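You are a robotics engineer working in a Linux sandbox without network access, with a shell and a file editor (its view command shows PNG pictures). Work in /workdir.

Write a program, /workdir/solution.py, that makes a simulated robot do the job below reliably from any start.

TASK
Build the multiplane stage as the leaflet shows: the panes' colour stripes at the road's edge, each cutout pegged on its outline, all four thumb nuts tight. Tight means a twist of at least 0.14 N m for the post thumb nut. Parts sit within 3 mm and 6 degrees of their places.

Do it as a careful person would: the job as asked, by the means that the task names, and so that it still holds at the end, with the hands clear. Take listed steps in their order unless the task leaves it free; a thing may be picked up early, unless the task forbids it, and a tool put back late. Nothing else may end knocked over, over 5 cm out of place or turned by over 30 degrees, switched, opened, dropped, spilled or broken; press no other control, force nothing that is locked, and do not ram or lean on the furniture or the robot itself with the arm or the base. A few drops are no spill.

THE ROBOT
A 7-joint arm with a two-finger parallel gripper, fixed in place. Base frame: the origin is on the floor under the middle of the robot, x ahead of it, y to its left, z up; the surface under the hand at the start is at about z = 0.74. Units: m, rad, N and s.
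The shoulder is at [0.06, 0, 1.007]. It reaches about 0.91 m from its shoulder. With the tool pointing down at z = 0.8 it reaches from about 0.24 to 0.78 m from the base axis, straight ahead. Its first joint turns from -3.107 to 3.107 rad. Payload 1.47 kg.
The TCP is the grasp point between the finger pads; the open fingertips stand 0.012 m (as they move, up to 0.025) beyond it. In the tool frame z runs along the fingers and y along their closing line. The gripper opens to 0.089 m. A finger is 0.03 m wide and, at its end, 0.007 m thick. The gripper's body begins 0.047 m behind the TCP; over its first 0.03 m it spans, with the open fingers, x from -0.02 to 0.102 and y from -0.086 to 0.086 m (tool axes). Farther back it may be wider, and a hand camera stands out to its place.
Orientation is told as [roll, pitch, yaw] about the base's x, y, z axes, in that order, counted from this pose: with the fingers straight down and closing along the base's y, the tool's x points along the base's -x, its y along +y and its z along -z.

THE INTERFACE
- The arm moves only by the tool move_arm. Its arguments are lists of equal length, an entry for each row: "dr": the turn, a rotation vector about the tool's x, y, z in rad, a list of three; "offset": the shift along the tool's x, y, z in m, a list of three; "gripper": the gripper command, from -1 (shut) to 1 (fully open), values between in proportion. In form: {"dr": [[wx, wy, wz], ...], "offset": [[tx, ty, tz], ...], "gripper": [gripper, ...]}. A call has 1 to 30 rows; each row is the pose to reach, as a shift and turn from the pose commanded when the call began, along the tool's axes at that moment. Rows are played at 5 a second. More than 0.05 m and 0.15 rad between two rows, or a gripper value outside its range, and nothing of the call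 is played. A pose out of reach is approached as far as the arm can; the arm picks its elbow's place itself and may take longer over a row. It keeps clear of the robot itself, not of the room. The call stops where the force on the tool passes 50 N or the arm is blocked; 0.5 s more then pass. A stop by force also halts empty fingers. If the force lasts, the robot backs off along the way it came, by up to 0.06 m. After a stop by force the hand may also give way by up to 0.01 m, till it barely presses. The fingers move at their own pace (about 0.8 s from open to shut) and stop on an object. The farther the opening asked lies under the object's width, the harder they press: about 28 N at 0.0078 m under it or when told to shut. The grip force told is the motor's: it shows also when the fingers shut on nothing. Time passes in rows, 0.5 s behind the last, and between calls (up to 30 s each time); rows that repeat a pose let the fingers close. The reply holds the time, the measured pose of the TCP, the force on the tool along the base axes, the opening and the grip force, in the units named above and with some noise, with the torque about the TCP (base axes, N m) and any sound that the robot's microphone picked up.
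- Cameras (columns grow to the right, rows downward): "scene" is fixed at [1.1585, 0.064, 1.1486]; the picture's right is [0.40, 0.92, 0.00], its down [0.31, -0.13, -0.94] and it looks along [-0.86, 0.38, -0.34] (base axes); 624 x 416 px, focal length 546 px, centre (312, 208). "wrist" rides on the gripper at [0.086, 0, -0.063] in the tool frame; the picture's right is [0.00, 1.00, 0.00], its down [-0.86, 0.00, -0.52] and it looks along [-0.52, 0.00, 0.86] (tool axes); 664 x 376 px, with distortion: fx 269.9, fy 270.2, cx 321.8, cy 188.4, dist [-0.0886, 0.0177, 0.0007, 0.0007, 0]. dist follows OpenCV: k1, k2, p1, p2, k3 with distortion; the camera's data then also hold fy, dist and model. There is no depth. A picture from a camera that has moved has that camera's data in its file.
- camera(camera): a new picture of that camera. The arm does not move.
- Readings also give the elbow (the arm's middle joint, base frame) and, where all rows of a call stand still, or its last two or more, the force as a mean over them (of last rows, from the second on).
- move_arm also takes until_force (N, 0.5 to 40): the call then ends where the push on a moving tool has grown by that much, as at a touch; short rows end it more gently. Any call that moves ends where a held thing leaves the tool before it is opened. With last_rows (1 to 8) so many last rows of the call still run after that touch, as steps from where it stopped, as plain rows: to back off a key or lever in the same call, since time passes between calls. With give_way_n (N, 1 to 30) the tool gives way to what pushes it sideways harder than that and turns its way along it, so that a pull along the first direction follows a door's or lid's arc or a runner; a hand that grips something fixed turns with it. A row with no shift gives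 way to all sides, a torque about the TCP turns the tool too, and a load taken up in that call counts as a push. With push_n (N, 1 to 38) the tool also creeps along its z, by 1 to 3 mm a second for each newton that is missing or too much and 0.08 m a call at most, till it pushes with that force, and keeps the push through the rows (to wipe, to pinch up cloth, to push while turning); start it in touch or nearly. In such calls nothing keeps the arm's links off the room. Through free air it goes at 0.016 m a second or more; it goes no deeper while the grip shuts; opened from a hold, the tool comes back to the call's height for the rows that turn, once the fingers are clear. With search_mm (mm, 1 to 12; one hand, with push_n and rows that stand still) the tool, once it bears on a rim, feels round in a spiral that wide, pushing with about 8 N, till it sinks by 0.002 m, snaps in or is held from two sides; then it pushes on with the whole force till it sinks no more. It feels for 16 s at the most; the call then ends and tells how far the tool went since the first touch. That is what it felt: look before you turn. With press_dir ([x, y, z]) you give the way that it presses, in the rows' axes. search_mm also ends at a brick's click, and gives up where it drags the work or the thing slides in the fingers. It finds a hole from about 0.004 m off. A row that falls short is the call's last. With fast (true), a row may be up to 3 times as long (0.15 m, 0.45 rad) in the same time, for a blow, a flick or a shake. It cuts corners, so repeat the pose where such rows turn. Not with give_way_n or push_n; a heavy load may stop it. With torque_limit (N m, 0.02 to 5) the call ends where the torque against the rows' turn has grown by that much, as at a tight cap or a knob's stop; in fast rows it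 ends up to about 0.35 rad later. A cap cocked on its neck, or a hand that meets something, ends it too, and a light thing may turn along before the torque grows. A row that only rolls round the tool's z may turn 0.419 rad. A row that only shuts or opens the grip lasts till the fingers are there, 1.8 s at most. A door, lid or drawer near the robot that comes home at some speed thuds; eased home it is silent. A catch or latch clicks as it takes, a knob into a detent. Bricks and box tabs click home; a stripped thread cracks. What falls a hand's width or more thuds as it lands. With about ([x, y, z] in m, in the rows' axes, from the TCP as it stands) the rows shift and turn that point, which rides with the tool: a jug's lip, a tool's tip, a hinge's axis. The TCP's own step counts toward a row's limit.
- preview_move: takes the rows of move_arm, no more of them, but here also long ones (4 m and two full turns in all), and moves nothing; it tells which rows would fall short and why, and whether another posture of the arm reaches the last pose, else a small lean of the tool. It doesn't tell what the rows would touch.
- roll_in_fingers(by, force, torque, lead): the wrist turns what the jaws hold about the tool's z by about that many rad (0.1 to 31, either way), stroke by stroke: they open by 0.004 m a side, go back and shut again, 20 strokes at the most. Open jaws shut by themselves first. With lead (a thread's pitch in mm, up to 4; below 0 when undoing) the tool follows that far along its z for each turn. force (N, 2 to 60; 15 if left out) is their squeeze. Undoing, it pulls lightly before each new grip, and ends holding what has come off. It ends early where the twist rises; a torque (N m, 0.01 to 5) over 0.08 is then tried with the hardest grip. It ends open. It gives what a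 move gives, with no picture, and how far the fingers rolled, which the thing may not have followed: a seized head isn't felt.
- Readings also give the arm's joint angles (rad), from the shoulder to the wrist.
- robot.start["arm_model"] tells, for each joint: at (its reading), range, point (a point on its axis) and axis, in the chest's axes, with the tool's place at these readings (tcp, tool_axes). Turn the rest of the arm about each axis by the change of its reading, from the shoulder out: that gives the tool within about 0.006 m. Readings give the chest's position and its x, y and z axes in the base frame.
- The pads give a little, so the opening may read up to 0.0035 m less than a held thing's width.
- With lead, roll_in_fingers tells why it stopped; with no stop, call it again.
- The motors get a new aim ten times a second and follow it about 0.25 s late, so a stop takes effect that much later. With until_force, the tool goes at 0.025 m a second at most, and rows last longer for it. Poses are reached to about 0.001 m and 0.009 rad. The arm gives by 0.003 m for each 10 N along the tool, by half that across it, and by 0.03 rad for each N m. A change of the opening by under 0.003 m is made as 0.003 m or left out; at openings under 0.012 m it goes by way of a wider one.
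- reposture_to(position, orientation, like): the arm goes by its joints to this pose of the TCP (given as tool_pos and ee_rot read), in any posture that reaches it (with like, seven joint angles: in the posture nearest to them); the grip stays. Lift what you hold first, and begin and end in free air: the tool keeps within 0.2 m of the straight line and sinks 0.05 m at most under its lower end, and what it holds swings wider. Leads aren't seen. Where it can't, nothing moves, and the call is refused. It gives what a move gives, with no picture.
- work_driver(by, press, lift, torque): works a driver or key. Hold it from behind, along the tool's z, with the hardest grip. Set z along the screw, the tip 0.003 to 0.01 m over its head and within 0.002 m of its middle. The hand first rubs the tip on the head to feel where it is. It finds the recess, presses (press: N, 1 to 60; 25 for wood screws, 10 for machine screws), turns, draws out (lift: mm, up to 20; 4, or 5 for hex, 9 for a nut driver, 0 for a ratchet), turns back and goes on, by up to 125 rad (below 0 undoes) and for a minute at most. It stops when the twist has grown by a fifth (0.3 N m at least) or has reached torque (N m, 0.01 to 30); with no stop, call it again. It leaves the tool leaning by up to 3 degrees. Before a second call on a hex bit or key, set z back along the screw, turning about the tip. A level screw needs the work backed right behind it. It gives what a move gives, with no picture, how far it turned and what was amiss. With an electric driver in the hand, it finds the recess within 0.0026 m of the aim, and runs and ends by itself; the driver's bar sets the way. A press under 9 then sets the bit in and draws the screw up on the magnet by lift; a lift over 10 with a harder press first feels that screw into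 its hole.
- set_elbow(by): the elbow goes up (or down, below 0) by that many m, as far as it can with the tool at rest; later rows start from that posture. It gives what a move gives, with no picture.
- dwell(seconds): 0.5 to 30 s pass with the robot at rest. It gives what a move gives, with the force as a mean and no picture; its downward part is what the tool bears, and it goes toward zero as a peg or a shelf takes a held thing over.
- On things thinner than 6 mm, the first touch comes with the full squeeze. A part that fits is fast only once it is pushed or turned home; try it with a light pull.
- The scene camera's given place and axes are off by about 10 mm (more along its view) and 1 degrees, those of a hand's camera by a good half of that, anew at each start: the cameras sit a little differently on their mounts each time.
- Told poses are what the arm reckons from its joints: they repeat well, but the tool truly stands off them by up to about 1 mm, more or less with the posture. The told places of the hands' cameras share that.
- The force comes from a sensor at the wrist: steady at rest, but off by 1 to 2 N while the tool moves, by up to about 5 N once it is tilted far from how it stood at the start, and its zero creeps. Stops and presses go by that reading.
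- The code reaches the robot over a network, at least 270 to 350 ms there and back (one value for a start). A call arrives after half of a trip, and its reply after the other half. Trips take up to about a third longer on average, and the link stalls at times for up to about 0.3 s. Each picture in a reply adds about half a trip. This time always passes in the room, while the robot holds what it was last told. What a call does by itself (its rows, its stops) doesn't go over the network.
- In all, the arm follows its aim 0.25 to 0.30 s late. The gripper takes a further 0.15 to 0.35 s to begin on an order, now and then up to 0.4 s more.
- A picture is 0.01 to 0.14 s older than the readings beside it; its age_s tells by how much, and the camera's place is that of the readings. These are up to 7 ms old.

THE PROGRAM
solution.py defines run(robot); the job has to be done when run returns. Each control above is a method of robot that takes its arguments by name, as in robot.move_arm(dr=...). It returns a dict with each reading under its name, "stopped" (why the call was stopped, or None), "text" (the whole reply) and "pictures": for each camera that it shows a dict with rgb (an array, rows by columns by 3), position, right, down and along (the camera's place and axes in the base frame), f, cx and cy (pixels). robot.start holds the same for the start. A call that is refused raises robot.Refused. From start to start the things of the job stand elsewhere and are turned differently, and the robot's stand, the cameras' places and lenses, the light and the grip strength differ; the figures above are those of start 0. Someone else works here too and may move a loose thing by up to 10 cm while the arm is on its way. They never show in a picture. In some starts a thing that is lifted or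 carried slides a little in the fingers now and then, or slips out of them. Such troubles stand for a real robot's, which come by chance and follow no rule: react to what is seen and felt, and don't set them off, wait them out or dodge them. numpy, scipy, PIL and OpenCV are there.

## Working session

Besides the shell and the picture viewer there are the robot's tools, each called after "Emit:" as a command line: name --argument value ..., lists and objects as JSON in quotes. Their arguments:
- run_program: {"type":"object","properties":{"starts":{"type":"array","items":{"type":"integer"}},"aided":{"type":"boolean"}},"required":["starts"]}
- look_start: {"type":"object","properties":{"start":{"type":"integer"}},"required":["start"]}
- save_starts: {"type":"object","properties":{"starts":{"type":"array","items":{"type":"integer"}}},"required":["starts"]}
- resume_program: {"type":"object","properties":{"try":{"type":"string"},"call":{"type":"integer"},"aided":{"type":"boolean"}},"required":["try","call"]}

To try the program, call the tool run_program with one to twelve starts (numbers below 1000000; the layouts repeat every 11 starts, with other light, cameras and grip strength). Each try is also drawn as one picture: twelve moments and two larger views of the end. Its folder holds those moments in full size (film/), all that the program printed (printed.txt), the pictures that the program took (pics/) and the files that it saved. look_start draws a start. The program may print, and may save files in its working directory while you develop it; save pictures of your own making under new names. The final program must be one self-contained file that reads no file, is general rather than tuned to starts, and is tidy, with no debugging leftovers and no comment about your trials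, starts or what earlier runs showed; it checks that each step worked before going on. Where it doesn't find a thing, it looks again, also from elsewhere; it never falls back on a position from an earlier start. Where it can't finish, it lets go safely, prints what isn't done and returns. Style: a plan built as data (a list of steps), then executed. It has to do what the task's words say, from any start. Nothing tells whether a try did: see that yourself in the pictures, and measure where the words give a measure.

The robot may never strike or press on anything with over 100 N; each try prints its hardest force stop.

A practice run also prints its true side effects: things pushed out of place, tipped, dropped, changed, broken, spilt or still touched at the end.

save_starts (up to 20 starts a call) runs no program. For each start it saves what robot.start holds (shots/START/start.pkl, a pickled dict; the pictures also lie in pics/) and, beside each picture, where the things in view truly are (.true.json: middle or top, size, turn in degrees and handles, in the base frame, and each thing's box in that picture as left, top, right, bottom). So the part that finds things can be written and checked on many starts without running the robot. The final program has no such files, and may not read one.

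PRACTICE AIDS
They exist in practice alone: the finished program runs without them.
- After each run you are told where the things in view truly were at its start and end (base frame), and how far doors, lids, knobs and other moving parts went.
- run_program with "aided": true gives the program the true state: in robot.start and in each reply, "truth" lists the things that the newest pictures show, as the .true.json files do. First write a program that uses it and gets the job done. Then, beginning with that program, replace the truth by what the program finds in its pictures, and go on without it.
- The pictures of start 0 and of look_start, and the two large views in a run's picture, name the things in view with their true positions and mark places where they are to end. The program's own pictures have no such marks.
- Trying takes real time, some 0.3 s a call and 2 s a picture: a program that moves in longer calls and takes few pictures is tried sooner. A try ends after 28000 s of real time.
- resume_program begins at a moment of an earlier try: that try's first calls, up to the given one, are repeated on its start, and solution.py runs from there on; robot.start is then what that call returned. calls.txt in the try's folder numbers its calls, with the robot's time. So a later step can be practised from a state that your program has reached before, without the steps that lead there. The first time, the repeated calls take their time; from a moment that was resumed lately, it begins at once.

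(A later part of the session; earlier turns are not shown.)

```bash
cd /workdir; cat src/10_core.py src/20_shapes.py
```

```text
import copy
import itertools
from collections import namedtuple
from functools import cached_property

import cv2
import numpy as np
from scipy import ndimage
from scipy.spatial import cKDTree
from scipy.spatial.transform import Rotation

MM = 0.001
DEG = np.pi / 180
UP = np.array([0.0, 0.0, 1.0])


# ---------------------------------------------------------------- poses (4 x 4)

def pose(xyz=(0, 0, 0), turn=(0, 0, 0)):
    """A pose from a place and a rotation vector or matrix."""
    T = np.eye(4)
    turn = np.asarray(turn, float)
    T[:3, :3] = turn if turn.ndim == 2 else cv2.Rodrigues(turn)[0]
    T[:3, 3] = xyz
    return T


def flat(x, y, z, yaw=0.0):
    return pose((x, y, z), (0, 0, yaw))


def inv(T):
    return pose(-T[:3, :3].T @ T[:3, 3], T[:3, :3].T)


def apply(T, points):
    return np.asarray(points) @ T[:3, :3].T + T[:3, 3]


def rotvec(R):
    return Rotation.from_matrix(R[:3, :3]).as_rotvec()


def nudged(T, shift=(0, 0, 0), turn=(0, 0, 0)):
    """T shifted, and turned about its own origin, along the outer axes."""
    return pose(T[:3, 3] + shift, pose(turn=turn)[:3, :3] @ T[:3, :3])


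def raised(T, by):
    return nudged(T, (0, 0, by))


def difference(A, B):
    """The shift and turn that nudge B onto A."""
    return np.r_[A[:3, 3] - B[:3, 3], rotvec(A[:3, :3] @ B[:3, :3].T)]


def wrap(angle):
    return (angle + np.pi) % (2 * np.pi) - np.pi


def yaw_of(T):
    return np.arctan2(T[1, 0] - T[0, 1], T[0, 0] + T[1, 1])


def tilt_of(T):
    return np.arccos(min(1.0, abs(T[2, 2])))


def unit(v):
    v = np.asarray(v, float)
    return v / np.maximum(np.linalg.norm(v, axis=-1, keepdims=True), 1e-12)


# ---------------------------------------------------------------- pictures

class View:
    """A picture with its camera. `eye` is the camera's true pose in its told pose."""

    def __init__(self, picture, eye=None):
        self.image = np.asarray(picture["rgb"], np.float32)
        axes = np.array([picture["right"], picture["down"], picture["along"]], float).T
        self.told = pose(picture["position"], Rotation.from_matrix(axes).as_matrix())
        self.eye = np.eye(4) if eye is None else eye
        self.focal = np.array([picture["f"], picture.get("fy", picture["f"])], float)
        self.centre = np.array([picture["cx"], picture["cy"]], float) - 0.5
        self.lens = np.array(picture.get("dist", np.zeros(5)), float)
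        self.clear_to = np.full(self.image.shape[:2], np.inf, np.float32)

    @property
    def pose(self):
        return self.told @ self.eye

    @property
    def place(self):
        return self.pose[:3, 3]

    def project(self, points):
        """Pixels of points in the base frame; far off the picture for those behind it."""
        q = apply(inv(self.pose), points)
        depth = np.maximum(q[..., 2], 1e-4)
        x, y = np.clip(q[..., 0] / depth, -3, 3), np.clip(q[..., 1] / depth, -3, 3)
        k1, k2, p1, p2, k3 = self.lens
        r2 = x * x + y * y
        scale = 1 + r2 * (k1 + r2 * (k2 + r2 * k3))
        bent = np.stack([x * scale + 2 * p1 * x * y + p2 * (r2 + 2 * x * x),
                         y * scale + p1 * (r2 + 2 * y * y) + 2 * p2 * x * y], -1)
        return np.where((r2 < 4)[..., None], bent * self.focal + self.centre, -999.0)

    def rays(self, pixels):
        pixels = np.asarray(pixels, float)
        K = np.array([[self.focal[0], 0, self.centre[0]], [0, self.focal[1], self.centre[1]], [0, 0, 1]])
        xy = cv2.undistortPointsIter(pixels.reshape(-1, 1, 2), K, self.lens, None, None, (3, 20, 1e-6))
        rays = np.c_[xy.reshape(-1, 2), np.ones(len(xy))] @ self.pose[:3, :3].T
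        return unit(rays).reshape(pixels.shape[:-1] + (3,))

    def on_level(self, pixels, z):
        rays = self.rays(pixels)
        return self.place + rays * ((z - self.place[2]) / np.minimum(rays[..., 2], -1e-3))[..., None]

    @cached_property
    def ray_grid(self):
        rows, columns = self.clear_to.shape
        return self.rays(np.stack(np.meshgrid(np.arange(0.5, columns, 2), np.arange(0.5, rows, 2)), -1))

    def hidden_by(self, T, boxes):
        """A copy that doesn't see behind the boxes, which are given by their low and high corners in T."""
        inverse = 1 / (self.ray_grid @ T[:3, :3] + 1e-9).astype(np.float32).transpose(2, 0, 1)
        nearest = np.full(inverse.shape[1:], np.inf, np.float32)
        for corners in (boxes - apply(inv(T), self.place)).astype(np.float32):
            a, b = corners[:, :, None, None] * inverse
            enter, leave = np.minimum(a, b).max(0), np.maximum(a, b).min(0)
            nearest = np.where((enter < leave) & (enter > 0), np.minimum(nearest, enter), nearest)
        view = copy.copy(self)
        view.clear_to = np.minimum(self.clear_to, cv2.resize(nearest, self.clear_to.shape[::-1], interpolation=cv2.INTER_NEAREST))
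        return view

    def shows(self, points, pixels=None, margin=3):
        pixels = self.project(points) if pixels is None else pixels
        rows, columns = self.clear_to.shape
        u, v = np.rint(pixels[..., 0]).astype(int), np.rint(pixels[..., 1]).astype(int)
        inside = (u >= margin) & (u < columns - margin) & (v >= margin) & (v < rows - margin)
        distance = np.linalg.norm(points - self.place, axis=-1)
        return inside & (distance < self.clear_to[np.clip(v, 0, rows - 1), np.clip(u, 0, columns - 1)] + 2 * MM)

    def sample(self, pixels, image=None, how=cv2.INTER_LINEAR):
        pixels = pixels.astype(np.float32)
        return cv2.remap(self.image if image is None else image, pixels[..., 0], pixels[..., 1],
                         how, borderMode=cv2.BORDER_REPLICATE)


# ---------------------------------------------------------------- edge models and their fit

STEP, BRIGHT_LINE, DARK_INSIDE, BRIGHT_INSIDE = range(4)


def circle(x, y, radius, start=0.0, end=360.0, count=32):
    angles = np.linspace(start, end, count, endpoint=end - start < 360) * DEG
    return np.c_[x + radius * np.cos(angles), y + radius * np.sin(angles)]


def rectangle(x, y, length, width):
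    return np.array([(-1, -1), (1, -1), (1, 1), (-1, 1)]) * (length / 2, width / 2) + (x, y)


def walk(corners, spacing, closed=True):
    """Evenly spaced points along a polygon, and its direction at each."""
    corners = np.asarray(corners, float)
    corners = np.vstack([corners, corners[:1]]) if closed else corners
    sides = np.diff(corners, axis=0)
    ends = np.r_[0, np.cumsum(np.linalg.norm(sides, axis=1))]
    count = max(2, round(ends[-1] / spacing))
    s = (np.arange(count) + 0.5) * ends[-1] / count
    index = np.searchsorted(ends, s) - 1
    along = unit(sides)[index]
    return corners[index] + along * (s - ends[index])[:, None], along


class Edges:
    """Points on a thing's edges. Polygons are given anticlockwise, in mm."""

    def __init__(self):
        self.point, self.along = np.zeros((0, 3)), np.zeros((0, 3))
        self.faces, self.kind, self.weight = np.zeros((0, 2, 3)), np.zeros(0, int), np.zeros(0)

    def add(self, point, along, face_a, face_b, kind, weight):
        count = len(point)
        faces = np.stack([np.broadcast_to(f, (count, 3)) for f in (face_a, face_b)], 1)
        self.point = np.vstack([self.point, point * MM])
        self.along = np.vstack([self.along, np.broadcast_to(along, (count, 3))])
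        self.faces = np.vstack([self.faces, faces])
        self.kind = np.r_[self.kind, np.full(count, kind)]
        self.weight = np.r_[self.weight, np.full(count, weight)]
        return self

    def marking(self, corners, z, kind=STEP, closed=True, spacing=2.0, weight=1.0):
        """Something printed on, or cut into, a face that looks up."""
        xy, along = walk(corners, spacing, closed)
        return self.add(np.c_[xy, np.full(len(xy), z)], np.c_[along, np.zeros(len(xy))], UP, UP, kind, weight)

    def prism(self, corners, foot, top, spacing=2.0, foot_weight=0.3):
        xy, along = walk(corners, spacing)
        along = np.c_[along, np.zeros(len(xy))]
        outward = np.cross(along, UP)
        self.add(np.c_[xy, np.full(len(xy), top)], along, UP, outward, STEP, 1.0)
        return self.add(np.c_[xy, np.full(len(xy), foot)], along, -UP, outward, STEP, foot_weight)

    def seen(self, T, view):
        """Which points a view shows, their pixels, and the picture's direction across the edge."""
        points = apply(T, self.point)
        sight = unit(apply(inv(T), view.place) - self.point)
        pixels = view.project(points)
        facing = np.einsum("nij,nj->ni", self.faces, sight).max(1) > 0.25
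        index = np.flatnonzero(facing & view.shows(points, pixels))
        ahead = view.project(points[index] + 0.3 * MM * self.along[index] @ T[:3, :3].T)
        along = unit(ahead - pixels[index])
        return index, pixels[index], np.c_[-along[:, 1], along[:, 0]]


def feel_edges(view, pixels, outward, kind, reach):
    """For each point, the shift in pixels to its likeliest edge, and that edge's contrast."""
    steps = np.arange(-2 * reach - 5, 2 * reach + 6) * 0.5
    along = outward[:, ::-1] * (1, -1)
    line = pixels[:, None] + steps[None, :, None] * outward[:, None]
    profile = sum(view.sample(line + side * along[:, None], how=cv2.INTER_CUBIC) for side in (-1, 0, 1)) / 3
    profile = ndimage.gaussian_filter1d(profile, 0.8, axis=1)
    slope = profile[:, 4:-2] - profile[:, 2:-4]
    ridge = profile[:, 3:-3] - np.maximum(profile[:, 6:], profile[:, :-6])
    bump = profile[:, 3:-3] - (profile[:, 6:] + profile[:, :-6]) / 2
    kind = kind[:, None]
    response = np.select(
        [kind == BRIGHT_LINE, kind == DARK_INSIDE, kind == BRIGHT_INSIDE],
        [bump.mean(2) * (ridge.mean(2) > -0.3 * bump.mean(2)), slope.mean(2), -slope.mean(2)],
        np.sqrt((slope ** 2).mean(2)))
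    response = np.maximum(response, 0)
    steps = steps[4:-4]
    left, middle, right = response[:, :-2], response[:, 1:-1], response[:, 2:]
    merit = np.sqrt(middle) * (middle >= left) * (middle > right) * np.exp(-0.7 * (steps / reach) ** 2)
    rows, best = np.arange(len(merit)), merit.argmax(1)
    a, b, c = left[rows, best], middle[rows, best], right[rows, best]
    shift = steps[best] + 0.25 * np.clip((a - c) / np.minimum(a - 2 * b + c, -1e-6), -1, 1)
    return shift, b * (merit[rows, best] > 0)


class Fit:
    """A fitted pose: `score` is the share of the edges in view that lie on edges of the pictures."""

    def __init__(self, T, score, count, spread):
        self.T, self.score, self.count, self.spread = T, score, count, spread


def fit_edges(edges, T, views, sigma, reaches=(6, 4, 3, 2, 2), prior=None, axes=np.eye(3), eye_sigma=None):
    """Moves the pose T till the edges lie on those of the views. `sigma` tells how far, along and
    about the axes, it may well be from the prior. Each of several views may be a little off its
    told place. With eye_sigma the camera's mount is fitted too."""
    prior, count = T if prior is None else prior, len(views)
    slack = np.zeros((count, 3))
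    stiffness = np.diag(1 / np.r_[sigma, eye_sigma or [1e-6] * 6, [0.5 * MM if count > 1 else 1e-6] * (3 * count)] ** 2)
    stiffness[:6, :6] = np.kron(np.eye(2), axes) @ stiffness[:6, :6] @ np.kron(np.eye(2), axes.T)
    for reach in reaches:
        rows, shifts, trusts, weights = [], [], [], []
        for k, view in enumerate(views):
            seeming = nudged(T, slack[k])
            index, pixels, outward = edges.seen(seeming, view)
            if len(index) < 3:
                continue
            shift, contrast = feel_edges(view, pixels, outward, edges.kind[index], reach)
            points = apply(seeming, edges.point[index])
            push = ((view.project(points[:, None] + 1e-5 * np.eye(3)) - pixels[:, None]) @ outward[..., None])[..., 0] / 1e-5
            row = np.zeros((len(index), len(stiffness)))
            row[:, :3] = row[:, 12 + 3 * k:15 + 3 * k] = push
            row[:, 3:6] = np.cross(points - seeming[:3, 3], push)
            if eye_sigma:
                row[:, 6:12] = -np.c_[push, np.cross(points - view.place, push)] @ np.kron(np.eye(2), view.pose[:3, :3])
            rows.append(row)
            shifts.append(shift)
            trusts.append(contrast ** 2 / (contrast ** 2 + 5.0 ** 2))
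            weights.append(edges.weight[index])
        if not rows:
            return Fit(T, 0.0, 0, np.asarray(sigma, float))
        J, shift, trust, weight = (np.concatenate(a) for a in (rows, shifts, trusts, weights))
        offset = np.r_[difference(T, prior), difference(views[0].eye, np.eye(4)) * bool(eye_sigma), slack.ravel()]
        step = np.zeros(len(offset))
        for width in np.array([1.0, 0.6, 0.4, 0.3]) * reach:
            w = weight * trust / (1 + ((shift - J @ step) / width) ** 2) ** 2 / reach ** 2
            information = J.T @ (J * w[:, None]) + stiffness
            step = np.linalg.solve(information, J.T @ (w * shift) - stiffness @ offset)
        T, slack = nudged(T, step[:3], step[3:6]), slack + step[12:].reshape(-1, 3)
        if eye_sigma:
            views[0].eye[:] = views[0].eye @ pose(step[6:9], step[9:12])
    agreement = trust * np.exp(-0.5 * ((shift - J @ step) / 0.6) ** 2)
    return Fit(T, weight @ agreement / weight.sum(), weight.sum(), np.sqrt(np.diag(np.linalg.inv(information)))[:6])


# ---------------------------------------------------------------- the kit (mm)
# A part's frame lies in the middle of its upper face; the stage's y points from the road to the sky.

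TABLE_Z = 0.740
MAT_THICKNESS, PLATE_THICKNESS, PANE_THICKNESS = 9.0, 10.0, 3.0
MAT_Z = TABLE_Z + MAT_THICKNESS * MM
POST_X, POST_Y, POST_HEIGHT = 74.0, 48.0, 88.0
CUTOUT_THICKNESS, PEG_LENGTH = 8.0, 6.0
GRIP_X, GRIP_WIDTH, GRIP_LENGTH, GRIP_HEIGHT = 97.0, 12.0, 34.0, 13.0
NUT_RADIUS, NUT_HEIGHT = 10.15, 13.0


def inside(corners, spacing, margin=0.0):
    """A grid of points within a polygon, at least `margin` from its rim."""
    corners = np.asarray(corners, np.float32)
    axes = [np.arange(-(size // spacing) / 2, (size // spacing) / 2 + 0.1) * spacing + middle for size, middle
            in zip(np.ptp(corners, axis=0) - 2 * margin, (corners.min(0) + corners.max(0)) / 2)]
    return np.array([(x, y) for x in axes[0] for y in axes[1]
                     if cv2.pointPolygonTest(corners, (float(x), float(y)), True) >= margin - 1e-3])


def scattered(corners, count):
    """So many points, spread over a polygon and clear of its rim."""
    area = cv2.contourArea(np.asarray(corners, np.float32))
    points = inside(corners, np.sqrt(area / count) / 3, margin=min(2.5, np.ptp(corners, axis=0).min() / 2.2))
    chosen = [points[0]]
    while len(chosen) < count:
        chosen.append(points[np.linalg.norm(points[:, None] - chosen, axis=2).min(1).argmax()])
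    return np.array(chosen)


def at_height(xy, z):
    return np.c_[xy, np.full(len(xy), z)] * MM


def shell(corners, foot, top, spacing=4.0):
    """Points over the top and the sides of a prism."""
    rim = walk(corners, spacing)[0]
    levels = np.linspace(foot, top, int((top - foot) // (2 * spacing)) + 2)
    return np.vstack([at_height(inside(corners, spacing), top)] + [at_height(rim, z) for z in levels])


class Grasp:
    """Fingers closing along `angle` on a width, about a point, with the tips `depth` under the top."""

    def __init__(self, x, y, z, angle, width, depth, cost=0.0):
        self.point, self.angle = np.array([x, y, z]) * MM, angle * DEG
        self.width, self.depth, self.cost = width * MM, depth * MM, cost


class Shape:
    """A kind of part: its edges, its body, its coloured patches, and the ways to take it. `folds`
    tells at how many yaws it looks the same, and `boxes` hold what can't be seen through."""

    def __init__(self, name, kind, height, edges, body, patches, grasps, folds=1):
        self.name, self.kind, self.height = name, kind, height * MM
        self.edges, self.body, self.grasps, self.folds = edges, body, grasps, folds
        self.radius = np.linalg.norm(body[:, :2], axis=1).max()
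        self.bounds = self.boxes = np.array([[body.min(0), body.max(0)]])
        spots = [(colour, at_height(scattered(corners, count), z)) for colour, corners, z, count in patches]
        self.spots = np.vstack([points for _, points in spots])
        self.spot_colours = [colour for colour, points in spots for _ in points]


def base_shape():
    x = np.linspace(-63, 63, 43)
    edges = Edges().marking(np.c_[x, -13.85 + 4.1 * np.sin((x + 15.1) * 2 * np.pi / 101.4)], 0, closed=False)
    edges.marking([(-63, -25.4), (63, -25.4)], 0, closed=False, spacing=3)
    edges.marking([(65.1, -23), (65.1, 58.2), (-65.1, 58.2), (-65.1, -23)], 0, closed=False, spacing=3)
    for middle in np.arange(-2, 3) * 26.1 - 0.55:
        edges.marking([(middle - 6, -47.3), (middle + 6, -47.3)], 0, BRIGHT_LINE, closed=False)
        for side in (-1, 1):
            end = middle + side * 7.3
            edges.marking([(end, -47.3 - side * 0.3), (end, -47.3 + side * 0.3)], 0, BRIGHT_INSIDE, closed=False)
    plate = rectangle(0, 0, 169.6, 119.6)
    edges.marking(plate, 0, spacing=4, weight=0.4)
    posts = [shell(circle(sx * POST_X, sy * POST_Y, 3, count=8), 0, POST_HEIGHT, 3) for sx in (-1, 1) for sy in (-1, 1)]
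    patches = [("sky", rectangle(0, 28, 124, 54), 0, 16), ("hill", rectangle(0, -21, 124, 6), 0, 6),
               ("road", rectangle(0, -36, 124, 14), 0, 6), ("mat", rectangle(0, -74, 170, 12), 0, 6)]
    return Shape("base", "base", PLATE_THICKNESS, edges, np.vstack(posts + [shell(plate, -PLATE_THICKNESS, 0)]), patches, [])


def riser_shape(name, colour, height):
    bar = rectangle(0, 0, 18, 118)
    edges = Edges().prism(bar, -height, 0, spacing=3)
    for side in (-1, 1):
        edges.marking(circle(0, side * POST_Y, 3.8), 0, DARK_INSIDE, spacing=1.2)
    grasps = [Grasp(0, y, 0, 0, 18, 13, abs(y) / 15) for y in (0, -12, 12, -24, 24, -36, 36, -48, 48)]
    patches = [(colour, rectangle(0, 0, 16, 84), 0, 14)] + [("hole", circle(0, side * POST_Y, 3), 0, 2) for side in (-1, 1)]
    return Shape(name, "riser", height, edges, shell(bar, -height, 0), patches, grasps, folds=2)


def cutout_shape(name, outline, pegs, patches, grasps, prints=(), folds=1):
    edges = Edges().prism(outline, -CUTOUT_THICKNESS, 0, spacing=1.5, foot_weight=0.7)
    for corners, closed in prints:
        edges.marking(corners, 0, closed=closed, spacing=1.5)
    height = CUTOUT_THICKNESS + PEG_LENGTH
    body = np.vstack([shell(outline, -CUTOUT_THICKNESS, 0, 3), at_height(pegs, -height)])
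    shape = Shape(name, "cutout", height, edges, body, [(colour, corners, 0, 20) for colour, corners in patches],
                  [Grasp(x, y, 0, angle, width, 6, cost) for x, y, angle, width, cost in grasps], folds)
    shape.outline, shape.pegs = np.asarray(outline, float), np.asarray(pegs, float)
    return shape


def pane_shape(name, colour, outlines):
    edges, body, patches = Edges(), [shell(rectangle(0, 0, 208, 120), -PANE_THICKNESS, 0)], []
    for side in (-1, 1):
        grip = rectangle(side * GRIP_X, 0, GRIP_WIDTH, GRIP_LENGTH)
        edges.prism(grip, 0, GRIP_HEIGHT, spacing=2.5, foot_weight=0.5)
        body.append(shell(grip, 0, GRIP_HEIGHT))
        patches.append((colour, grip, GRIP_HEIGHT, 8))
    stripe = rectangle(0, -56, 52, 3.6)
    edges.marking(stripe, 0, spacing=2.5)
    for shape, place in outlines:
        edges.marking(shape.outline + place, 0, BRIGHT_LINE, spacing=2.5)
    grasps = [Grasp(side * GRIP_X, 0, GRIP_HEIGHT, 0, GRIP_WIDTH, 11.5) for side in (-1, 1)]
    shape = Shape(name, "pane", PANE_THICKNESS, edges, np.vstack(body), patches + [(colour, stripe, 0, 5)], grasps)
    shape.boxes = np.array([[grip.min(0), grip.max(0)] for grip in body[1:]])
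    return shape


def nut_shape():
    rim = circle(0, 0, NUT_RADIUS)
    edges = Edges().prism(rim, -NUT_HEIGHT, 0, spacing=2, foot_weight=0.15)
    edges.marking(circle(0, 0, 3.2), 0, DARK_INSIDE, spacing=0.8)
    grasps = [Grasp(0, 0, 0, angle, 2 * NUT_RADIUS, 10) for angle in range(0, 180, 15)]
    return Shape("thumb nut", "nut", NUT_HEIGHT, edges, shell(rim, -NUT_HEIGHT, 0, 3), [("brass", rim, 0, 12), ("hole", circle(0, 0, 2), 0, 2)], grasps, folds=0)


def kit():
    disc, crown = circle(0, 0, 16), circle(0, 7, 17)
    tree = np.vstack([circle(0, 7, 17, -76.4, 256.4), [(-4, -24), (4, -24)]])
    cloud = np.vstack([circle(14, -3.5, 10, -90, 105, 14), circle(0, 0.9, 12.6, 34, 146, 10),
                       circle(-14, -3.5, 10, 75, 270, 14)])
    house = [(-18, -23), (18, -23), (18, 5.7), (0, 23), (-18, 5.7)]
    house_prints = [(rectangle(side * 10.1, -2.3, 7.5, 7.7), True) for side in (-1, 1)] + [
        ([(3.8, -22), (3.8, -9.6), (-3.8, -9.6), (-3.8, -22)], False), ([(-16, 5.7), (16, 5.7)], False)]
    ramp = [(-23, -14), (23, -14), (23, 14), (13.1, 14), (-23, -8.9)]
    cat = [(-16.6, -24), (15.4, -24), (17.5, 4.5), (1.5, 24), (-17.5, 24)]
    shapes = [
        base_shape(), nut_shape(),
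        riser_shape("tall riser", "wood", 30), riser_shape("medium riser", "brown", 24),
        riser_shape("low riser", "black", 18),
        cutout_shape("sun", disc, [(-8, 0), (8, 0)], [("yellow", disc)],
                     [(0, 0, angle, 32, 0) for angle in range(0, 180, 15)], folds=2),
        cutout_shape("cloud", cloud, [(-11, -3.5), (11, -3.5)], [("white", cloud)],
                     [(0, 0, 90, 27, 0), (0, -3.5, 0, 48, 1)]),
        cutout_shape("tree", tree, [(-9, 7), (9, 7)], [("green", crown)],
                     [(0, 7, angle, 34, abs(angle) / 40) for angle in (0, -15, 15, -28, 28)] + [(0, 0, 90, 48, 1)],
                     [(circle(0, 7, 17, 259, 281, 3), False)]),
        cutout_shape("house", house, [(-10, -6.5), (10, -6.5)], [("red", rectangle(0, -8.6, 36, 28.7))],
                     [(0, -6.5, 0, 36, 0), (0, 0, 90, 46, 1)], house_prints),
        cutout_shape("ramp", ramp, [(-11.7, -7), (11.7, -7)], [("orange", ramp)],
                     [(15, 0, 90, 28, 0), (0, -11, 0, 46, 0.5)]),
        cutout_shape("cat", cat, [(-9.5, -10.5), (9, -10.5)], [("cream", cat)],
                     [(-3, 0, 90, 48, 0), (0.2, -3, 1, 34.6, 0.3)])]
    shapes = {shape.name: shape for shape in shapes}
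    for colour, outlines in OUTLINES.items():
        name = f"{colour} pane"
        shapes[name] = pane_shape(name, colour, [(shapes[cutout], place) for cutout, place in outlines.items()])
    return shapes


OUTLINES = {"blue": {"sun": (36.0, 32.4), "cloud": (-29.7, 31.0)},
            "green": {"tree": (40.0, -0.4), "house": (-38.0, 3.7)},
            "purple": {"ramp": (31.0, -35.2), "cat": (-15.3, -18.2)}}
SHAPES = kit()
```

```bash
cd /workdir; cat src/22_plan.py src/25_search.py src/27_judge.py src/30_arm.py
```

```text
# ---------------------------------------------------------------- the plan (mm)
# Each step names a part and the place of its upper face on the stage, in the leaflet's order.

Step = namedtuple("Step", "part x y z")
PLAN = [
    Step("tall riser", POST_X, 0, 30),
    Step("tall riser", -POST_X, 0, 30),
    Step("blue pane", 0, 0, 33),
    Step("sun", *OUTLINES["blue"]["sun"], 41),
    Step("cloud", *OUTLINES["blue"]["cloud"], 41),
    Step("medium riser", POST_X, 0, 57),
    Step("medium riser", -POST_X, 0, 57),
    Step("green pane", 0, 0, 60),
    Step("tree", *OUTLINES["green"]["tree"], 68),
    Step("house", *OUTLINES["green"]["house"], 68),
    Step("low riser", POST_X, 0, 78),
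    Step("low riser", -POST_X, 0, 78),
    Step("purple pane", 0, 0, 81),
    Step("ramp", *OUTLINES["purple"]["ramp"], 89),
    Step("cat", *OUTLINES["purple"]["cat"], 89),
    Step("thumb nut", -POST_X, -POST_Y, 94),
    Step("thumb nut", POST_X, POST_Y, 94),
    Step("thumb nut", -POST_X, POST_Y, 94),
    Step("thumb nut", POST_X, -POST_Y, 94),
]


def seat_of(step):
    return flat(step.x * MM, step.y * MM, step.z * MM)


def entry_of(step):
    """How far over its seat a part meets the posts or the pane."""
    shape = SHAPES[step.part]
    return PEG_LENGTH * MM if shape.kind == "cutout" else (POST_HEIGHT - step.z) * MM + shape.height


# ---------------------------------------------------------------- searching pictures

PALETTE = {
    "sky": [(185, 218, 238), (215, 235, 248)], "hill": [(179, 201, 154)], "road": [(156, 155, 156)],
    "mat": [(97, 127, 110)], "hole": [(20, 14, 6), (48, 42, 34)],
    "wood": [(223, 186, 139)], "brown": [(144, 107, 84)], "black": [(62, 61, 61), (98, 96, 96)],
    "yellow": [(245, 215, 62), (200, 170, 38)], "white": [(241, 241, 236)], "green": [(92, 154, 96)], "red": [(195, 69, 64), (160, 42, 40)],
    "orange": [(237, 145, 71)], "cream": [(236, 226, 204)], "blue": [(62, 108, 178), (100, 135, 180)],
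    "purple": [(132, 90, 171)], "brass": [(125, 100, 38), (198, 160, 68), (240, 222, 125), (245, 243, 210)]}
CELL, LEVEL, DIRECTIONS = 3 * MM, 6 * MM, 8


def likeness(rgb, colour):
    """How well pixels match a colour, from 0 to 1; hue counts for more than brightness."""
    logs = np.log(np.maximum(rgb, 0) + 20)
    best = 0
    for sample in np.log(np.array(PALETTE[colour], np.float32) + 20):
        offset = logs - sample
        brightness = offset.mean(-1)
        hue = ((offset - brightness[..., None]) ** 2).sum(-1) / (0.075 + 0.13 * np.linalg.norm(sample - sample.mean())) ** 2
        best = np.maximum(best, np.exp(-0.5 * (hue + (brightness / 0.27) ** 2)))
    return best


class Chart:
    """A level rectangle about a frame, each place as the most upright view shows it. Its layers
    tell where there is each colour and each direction of edge."""

    def __init__(self, views, frame, size):
        x, y = ((np.arange(round(side / CELL)) + 0.5) * CELL - side / 2 for side in size)
        self.points = apply(frame, np.stack(np.broadcast_arrays(x[None], y[:, None], 0.0), -1))
        picture, upright = np.zeros((3 * len(y), 3 * len(x), 3), np.float32), np.zeros((len(y), len(x)))
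        for view in views:
            pixels = view.project(self.points)
            sight = view.place - self.points
            merit = view.shows(self.points, pixels, margin=6) * sight[..., 2] ** 2 / (sight ** 2).sum(-1) ** 1.25
            better = np.kron(merit > upright, np.ones((3, 3), bool))
            picture[better] = view.sample(cv2.resize(pixels, None, fx=3, fy=3))[better]
            upright = np.maximum(upright, merit)
        self.picture = cv2.GaussianBlur(picture, (0, 0), 0.6)
        self.colours, self.shown = self.picture[1::3, 1::3], upright > 0
        roots = np.sqrt(np.maximum(self.picture, 0))
        dx, dy = (cv2.Sobel(roots, cv2.CV_32F, *order) / 8 for order in ((1, 0), (0, 1)))
        cosine, sine, power = (dx * dx - dy * dy).mean(2), 2 * (dx * dy).mean(2), (dx * dx + dy * dy).mean(2)
        self.layers = {}
        for k in range(DIRECTIONS):
            angle = 2 * np.pi * k / DIRECTIONS
            across = np.maximum(-(cosine * np.cos(angle) + sine * np.sin(angle)) / (power + 1e-9), 0)
            response = (across ** 2 * power / (power + 0.22 ** 2)).astype(np.float32)
            self.layers[k] = (255 * self.shown * cv2.dilate(response, np.ones((4, 4)))[1::3, 1::3]).astype(np.uint16)

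    def layer(self, key):
        if key not in self.layers:
            self.layers[key] = (255 * self.shown * likeness(self.colours, key)).astype(np.uint16)
        return self.layers[key]


class Search:
    """Looks for shapes in some views, within a rectangle about a frame."""

    def __init__(self, views, frame, size):
        self.views, self.frame, self.size, self.charts = views, frame, size, {}

    def chart(self, z):
        level = round(z / LEVEL)
        if level not in self.charts:
            self.charts[level] = Chart(self.views, flat(*self.frame[:2, 3], level * LEVEL, yaw_of(self.frame)), self.size)
        return self.charts[level]

    def mean(self, points, keys, z, yaw, border):
        """For each place of a template, the mean of the layers under its points."""
        rows, columns = np.array(self.chart(z).shown.shape) - 2 * border
        total = np.zeros((rows, columns), np.uint16)
        cells = np.rint(apply(flat(0, 0, 0, yaw), points)[:, :2] / CELL).astype(int) + border
        for (i, j), height, key in zip(cells.tolist(), points[:, 2].tolist(), keys):
            total += self.chart(z + height).layer(key)[j:j + rows, i:i + columns]
        return total * np.float32(1 / (255 * len(points)))

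    def find(self, shape, z, count):
        """The likeliest places of a shape that lies flat with its top at z. Each is a score and
        the poses at the yaws that suit it best."""
        upper = np.flatnonzero(shape.edges.faces[:, 0, 2] > 0)
        upper = upper[::int(np.ceil(len(upper) / 70))]
        points, along = shape.edges.point[upper], shape.edges.along[upper]
        radius = np.linalg.norm(np.vstack([points, shape.spots])[:, :2], axis=1).max()
        border = int(radius / CELL) + 2
        span = 2 * np.pi / shape.folds if shape.folds else 0
        best, best_yaw = 0, 0
        for yaw in np.linspace(0, span, int(span * radius / (1.3 * CELL)) + 1, endpoint=False):
            directions = np.rint((np.arctan2(along[:, 1], along[:, 0]) + yaw) * DIRECTIONS / np.pi).astype(int) % DIRECTIONS
            score = (self.mean(points, directions.tolist(), z, yaw, border)
                     * self.mean(shape.spots, shape.spot_colours, z, yaw, border))
            best_yaw, best = np.where(score > best, yaw, best_yaw), np.maximum(score, best)
        peaks = np.argwhere((best == ndimage.maximum_filter(best, 7)) & (best > 0.04))
        peaks = sorted(map(tuple, peaks), key=lambda peak: -best[peak])[:count]
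        places = self.chart(z).points[border:, border:]
        return [(best[peak], flat(*places[peak][:2], z, best_yaw[peak] + yaw_of(self.frame))) for peak in peaks]


CLEAR, DOUBTFUL = 0.55, 0.36


def best_views(views, point, count):
    """Those of the views that show the point best."""
    views = [view for view in views if view.shows(point[None])[0]]
    return sorted(views, key=lambda view: np.linalg.norm((view.place - point) * (1, 1, 0.6)))[:count]


def colour_match(shape, T, views):
    """How well the shape's patches have their colours at this pose, from 0 to 1."""
    points, colours, matches = apply(T, shape.spots), np.array(shape.spot_colours), []
    for view in views:
        pixels = view.project(points)
        rgb, shown = view.sample(pixels[None])[0], view.shows(points, pixels)
        matches += [likeness(rgb[shown & (colours == colour)], colour) for colour in set(colours)]
    matches = np.concatenate(matches) if matches else []
    return np.mean(matches) if len(matches) > 3 else 0.0


def sighting(shape, guess, views, sigma=(6 * MM,) * 3 + (0.25,) * 3, reaches=(7, 5, 4, 3, 2, 2), **options):
    """Fits a shape that lies near the guess; the fit's `merit` takes in its colours too."""
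    fit = fit_edges(shape.edges, guess, views, sigma, reaches, **options)
    in_view = min(1.0, fit.count / (0.25 * shape.edges.weight.sum()))
    fit.merit = fit.score * np.sqrt(colour_match(shape, fit.T, views)) * in_view
    return fit


def postures(shape, T):
    """The ways in which a part may lie where a flat one seems to: cutouts tip over on their pegs."""
    if shape.kind != "cutout":
        return [T]
    middle = flat(0, 0, -CUTOUT_THICKNESS / 2 * MM)
    return [T @ middle @ flat(0, 0, -abs(tip) * 0.012, yaw) @ pose(turn=(tip, 0, 0)) @ inv(middle)
            for yaw in np.arange(0, 360 / shape.folds, 30) * DEG for tip in (-0.5, 0, 0.5)]


def examine(shape, guesses, views, tries=30):
    """The best fit of a shape about the guesses. Till it is a clear one, it is shaken and fitted anew."""
    views, chance = best_views(views, guesses[0][:3, 3], 3), np.random.default_rng(len(views))
    if len(guesses) > 3:
        rough = [sighting(shape, T, views[:2], reaches=(7, 5, 3, 2)) for T in guesses]
        guesses = [fit.T for fit in sorted(rough, key=lambda fit: -fit.merit)[:3]]
    fits = [sighting(shape, T, views) for T in guesses]
    turn = min(0.25, 6 * MM / shape.radius)
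    for k in range(tries):
        fits = sorted(fits, key=lambda fit: -fit.merit)[:3]
        if fits[0].merit > CLEAR + 0.12 or fits[0].merit > CLEAR and k > tries / 4:
            break
        shaken = nudged(fits[k % len(fits)].T, chance.normal(0, 4 * MM, 3), chance.normal(0, turn, 3))
        fits.append(sighting(shape, shaken, views))
    return max(fits, key=lambda fit: fit.merit)


def overlap(shape_a, A, shape_b, B):
    """Whether two parts would take up the same room at these poses."""
    a, b = apply(A, shape_a.spots), apply(B, shape_b.spots)
    return np.mean(np.linalg.norm(a[:, None] - b, axis=2).min(1) < 7 * MM) > 0.3


def pick_out(search, shape, count, levels, taken):
    """So many fits of a shape as the search finds, up to count, apart from the taken (shape, pose)."""
    places = sorted((place for z in levels for place in search.find(shape, z, count + 6)), key=lambda place: -place[0])
    fits = []

    def is_free(T):
        return not any(overlap(shape, T, *other) for other in taken + [(shape, fit.T) for fit in fits])

    for thorough in (False, True):
        doubtful = []
        for _, T in places[:None if not thorough else 2 * count + 6]:
            if len(fits) < count and is_free(T):
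                fit = examine(shape, postures(shape, T) if thorough else [T], search.views, 30 if thorough else 4)
                (fits if fit.merit > CLEAR and is_free(fit.T) else doubtful).append(fit)
    for fit in sorted(doubtful, key=lambda fit: -fit.merit):
        if len(fits) < count and fit.merit > DOUBTFUL and is_free(fit.T):
            fits.append(fit)
    return fits


# ---------------------------------------------------------------- the arm

FINGERS_DOWN = np.diag([-1.0, 1.0, -1.0])
MOUNT = pose((0.086, 0, -0.063), [[0, -0.8558, -0.5173], [1, 0, 0], [0, -0.5173, 0.8558]])
SHOULDER = np.array([0.06, 0.0, 1.007])
ARM_LENGTH, WRIST_OFFSET, HAND_LENGTH = 0.6487, 0.076, 0.2467
FULL_OPENING, FINGER_WIDTH = 0.089, 0.030
# A finger's thickness between two distances from its tip, and the corners of the gripper's parts, in mm.
FINGER_PROFILE = np.array([(7, 0, 5), (10, 5, 10), (14, 10, 24), (18, 24, 36), (22, 36, 45), (28, 45, 52),
                           (40, 52, 59), (53, 59, 110)]) * MM
BODY_BOXES = np.array([((-22, -53, -80), (22, 53, -46)), ((-32, -53, -100), (32, 53, -62)),
                       ((-58, -20, -125), (0, 20, -80)), ((-42, -53, -290), (42, 53, -100)),
                       ((66, -20, -100), (112, 20, -50)), ((30, -8, -145), (95, 8, -75))]) * MM


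class Trouble(Exception):
    """A step did not come off."""


def tool_axes(yaw, lean=0.0, roll=0.0):
    """Fingers down at this yaw, leaning towards the camera's side, and rolled towards one finger."""
    return Rotation.from_euler("yxz", (lean, roll, yaw)).as_matrix() @ FINGERS_DOWN


def tool_yaw(T):
    return yaw_of(T[:3, :3] @ FINGERS_DOWN)


def bearing(point):
    return np.arctan2(point[1] - SHOULDER[1], point[0] - SHOULDER[0])


def tip_reach(opening):
    """How far the fingertips stand beyond the TCP."""
    return np.sqrt(0.056 ** 2 - ((opening - 0.017) / 2) ** 2) - 0.0313


def wrist_pose(T):
    """The reach to spare for a tool pose, and about where the last joint then stands."""
    flange = T[:3, 3] - HAND_LENGTH * T[:3, 2] - SHOULDER
    outward = unit(flange - (flange @ T[:3, 2]) * T[:3, 2])
    spare = ARM_LENGTH - np.linalg.norm(flange - WRIST_OFFSET * outward)
    return spare, np.arctan2(-outward @ T[:3, 1], outward @ T[:3, 0])


def can_reach(T, spare=0.004, twist=2.5):
    left, angle = wrist_pose(T)
    return left >= spare and abs(angle) <= twist


def drawn_in(T, spare=0.006):
    """The pose, shifted towards the robot as far as is needed to reach it."""
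    for _ in range(4):
        missing = spare - wrist_pose(T)[0]
        if missing > 0:
            towards = unit((T[:3, 3] - HAND_LENGTH * T[:3, 2] - SHOULDER) * (1, 1, 0))
            T = nudged(T, -missing * towards)
    return T


def unwound_yaw(T):
    """The tool's yaw, counted so that it changes evenly within the range of the last joint."""
    middle = bearing(T[:3, 3] - HAND_LENGTH * T[:3, 2]) - np.pi
    return middle + wrap(tool_yaw(T) - middle)


def finger_boxes(opening):
    """The fingers as boxes in the tool's frame."""
    thickness, start, end = FINGER_PROFILE.T
    tip, inner, half = tip_reach(opening), np.full(len(start), opening / 2), np.full(len(start), FINGER_WIDTH / 2)
    outer = np.minimum(inner + thickness, 0.087)
    return np.vstack([np.stack([np.c_[-half, low, tip - end], np.c_[half, high, tip - start]], 1)
                      for low, high in ((inner, outer), (-outer, -inner))])


def lowest(T, boxes):
    """The height of the lowest corner of boxes that ride with the pose."""
    return T[2, 3] + (boxes * T[2, :3]).min(1).sum(1).min()


def overlook(point, yaw, lean, distance):
    """A tool pose whose camera sees the point from this far, clear of the fingers."""
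    for yaw, lean in [(yaw, lean)] + [(bearing(point) - np.pi, more * DEG) for more in (20, 30, 40, 50)]:
        axes = tool_axes(yaw, lean)
        T = pose(point - axes @ apply(MOUNT, distance * unit((0, -0.17, 1))), axes)
        if can_reach(T, spare=-0.03):
            break
    return drawn_in(T)


def between(A, B, pivot=(0, 0, 0), step=0.04, turn=0.13):
    """Tool poses from A to B. The pivot, a point that rides with the tool, goes straight."""
    yaw_a, yaw_b = unwound_yaw(A), unwound_yaw(B)
    lean_a, lean_b = (flat(0, 0, 0, -yaw)[:3, :3] @ T[:3, :3] for yaw, T in ((yaw_a, A), (yaw_b, B)))
    tilt, start, end = rotvec(lean_a.T @ lean_b), apply(A, pivot), apply(B, pivot)
    angle = np.hypot(yaw_b - yaw_a, np.linalg.norm(tilt))
    count = int(max(1, np.ceil((np.linalg.norm(end - start) + angle * np.linalg.norm(pivot)) / step),
                    np.ceil(angle / turn)))
    poses = []
    for share in np.arange(1, count) / count:
        axes = flat(0, 0, 0, yaw_a + share * (yaw_b - yaw_a))[:3, :3] @ lean_a @ pose(turn=share * tilt)[:3, :3]
        poses.append(pose(start + share * (end - start) - axes @ pivot, axes))
    return poses + [B]


class Arm:
    """Moves by poses in the base frame, and keeps track of the pose last commanded."""

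    def __init__(self, robot):
        self.robot, self.reading = robot, robot.start
        self.eye, self.bias = np.eye(4), np.zeros(6)
        self.width = FULL_OPENING
        self.first_view = self.look()
        self.aim = self.T

    @property
    def told(self):
        return pose(self.reading["tool_pos"], Rotation.from_euler("xyz", self.reading["ee_rot"]).as_matrix() @ FINGERS_DOWN)

    @property
    def T(self):
        return nudged(self.told, self.bias[:3], self.bias[3:])

    @property
    def opening(self):
        return self.reading["opening"]

    def view_of(self, picture):
        view = View(picture, self.eye)
        view.tool = view.told @ inv(MOUNT)
        self.bias = difference(view.tool, self.told)
        return view.hidden_by(view.tool, np.vstack([finger_boxes(self.opening + MM), BODY_BOXES[:1]]))

    def look(self):
        return self.view_of(self.robot.camera(camera="wrist")["pictures"]["wrist"])

    def adopt(self, reply):
        """Takes over the reply of a call that moved the tool by itself."""
        self.reading = reply
        self.aim = self.T
        return reply

    def play(self, poses, **options):
        """One call that plays the poses as rows."""
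        rows = [inv(self.aim) @ T for T in poses]
        grip = float(np.clip(2 * self.width / FULL_OPENING - 1, -1, 1))
        self.reading = self.robot.move_arm(dr=[rotvec(row).tolist() for row in rows],
                                           offset=[row[:3, 3].tolist() for row in rows],
                                           gripper=[grip] * len(rows), **options)
        start, self.aim = self.aim, poses[-1]
        way = self.aim[:3, 3] - start[:3, 3]
        if self.reading["stopped"]:
            self.aim = nudged(start, unit(way) * (unit(way) @ (self.T[:3, 3] - start[:3, 3])))
        error = difference(self.T, self.aim)
        if np.linalg.norm(error[:3]) > 4 * MM or np.linalg.norm(error[3:]) > 0.025:
            self.aim = self.T
        elif not options and np.linalg.norm(way) > 0.03:
            self.aim = nudged(self.aim, 0.2 * error[:3], 0.2 * error[3:])
        return self.reading["stopped"]

    def follow(self, poses, **options):
        """Goes through closely spaced poses; returns why it was stopped, or None."""
        while poses:
            poses = between(self.aim, poses[0], step=0.049, turn=0.148) + poses[1:]
            if self.play(poses[:24], **options):
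                return self.reading["stopped"]
            poses = poses[24:]
        return None

    def unwind(self):
        """Rolls the hand till its last joint stands in the middle of its range."""
        angle = self.reading["joint angles"][6]
        count = int(abs(angle) / 0.3) + 1
        self.play([self.aim @ flat(0, 0, 0, -angle * k / count) for k in range(1, count + 1)])

    def move(self, *goals, pivot=(0, 0, 0), step=0.04, **options):
        """Goes through the goals in straight lines, drawing in what lies out of reach between them."""
        poses = [self.aim]
        for goal in goals:
            leg = between(poses[-1], goal, pivot, step)
            for T in [drawn_in(T, 0.002) for T in leg[:-1]] + [goal]:
                poses += between(poses[-1], T, step=0.049, turn=0.148)
        return self.follow(poses[1:], **options)

    def slide(self, shift, force, step):
        """Shifts the tool slowly; tells whether it met something on the way."""
        count = int(np.ceil(np.linalg.norm(shift) / step))
        poses = [nudged(self.aim, np.asarray(shift) * k / count) for k in range(1, count + 1)]
        return self.follow(poses, until_force=force) is not None

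    def set_opening(self, width):
        self.width = width
        self.follow([self.aim] * 2)

    def weigh(self):
        """The force on the tool at rest."""
        self.reading = self.robot.dwell(seconds=0.5)
        return np.array(self.reading["mean force"])

    def settle(self, goal, points, tolerance=0.45 * MM, tries=6):
        """Brings the points, which ride with the tool, sideways onto their places for the goal pose.
        The joints stick over short ways, so each correction is run up to from above."""
        for _ in range(tries):
            error = np.linalg.norm((apply(self.T, points) - apply(goal, points))[:, :2], axis=1).max()
            if error < tolerance and abs(self.T[2, 3] - goal[2, 3]) < 1.5 * MM:
                break
            miss, offset = difference(goal, self.T), difference(self.aim, self.T)
            aim = nudged(self.aim, miss[:3] - 0.4 * offset[:3], miss[3:] - 0.4 * offset[3:])
            self.move(nudged(aim, (0, 0, 3 * MM), (0, 0, 0.012)), aim)
        return error
```

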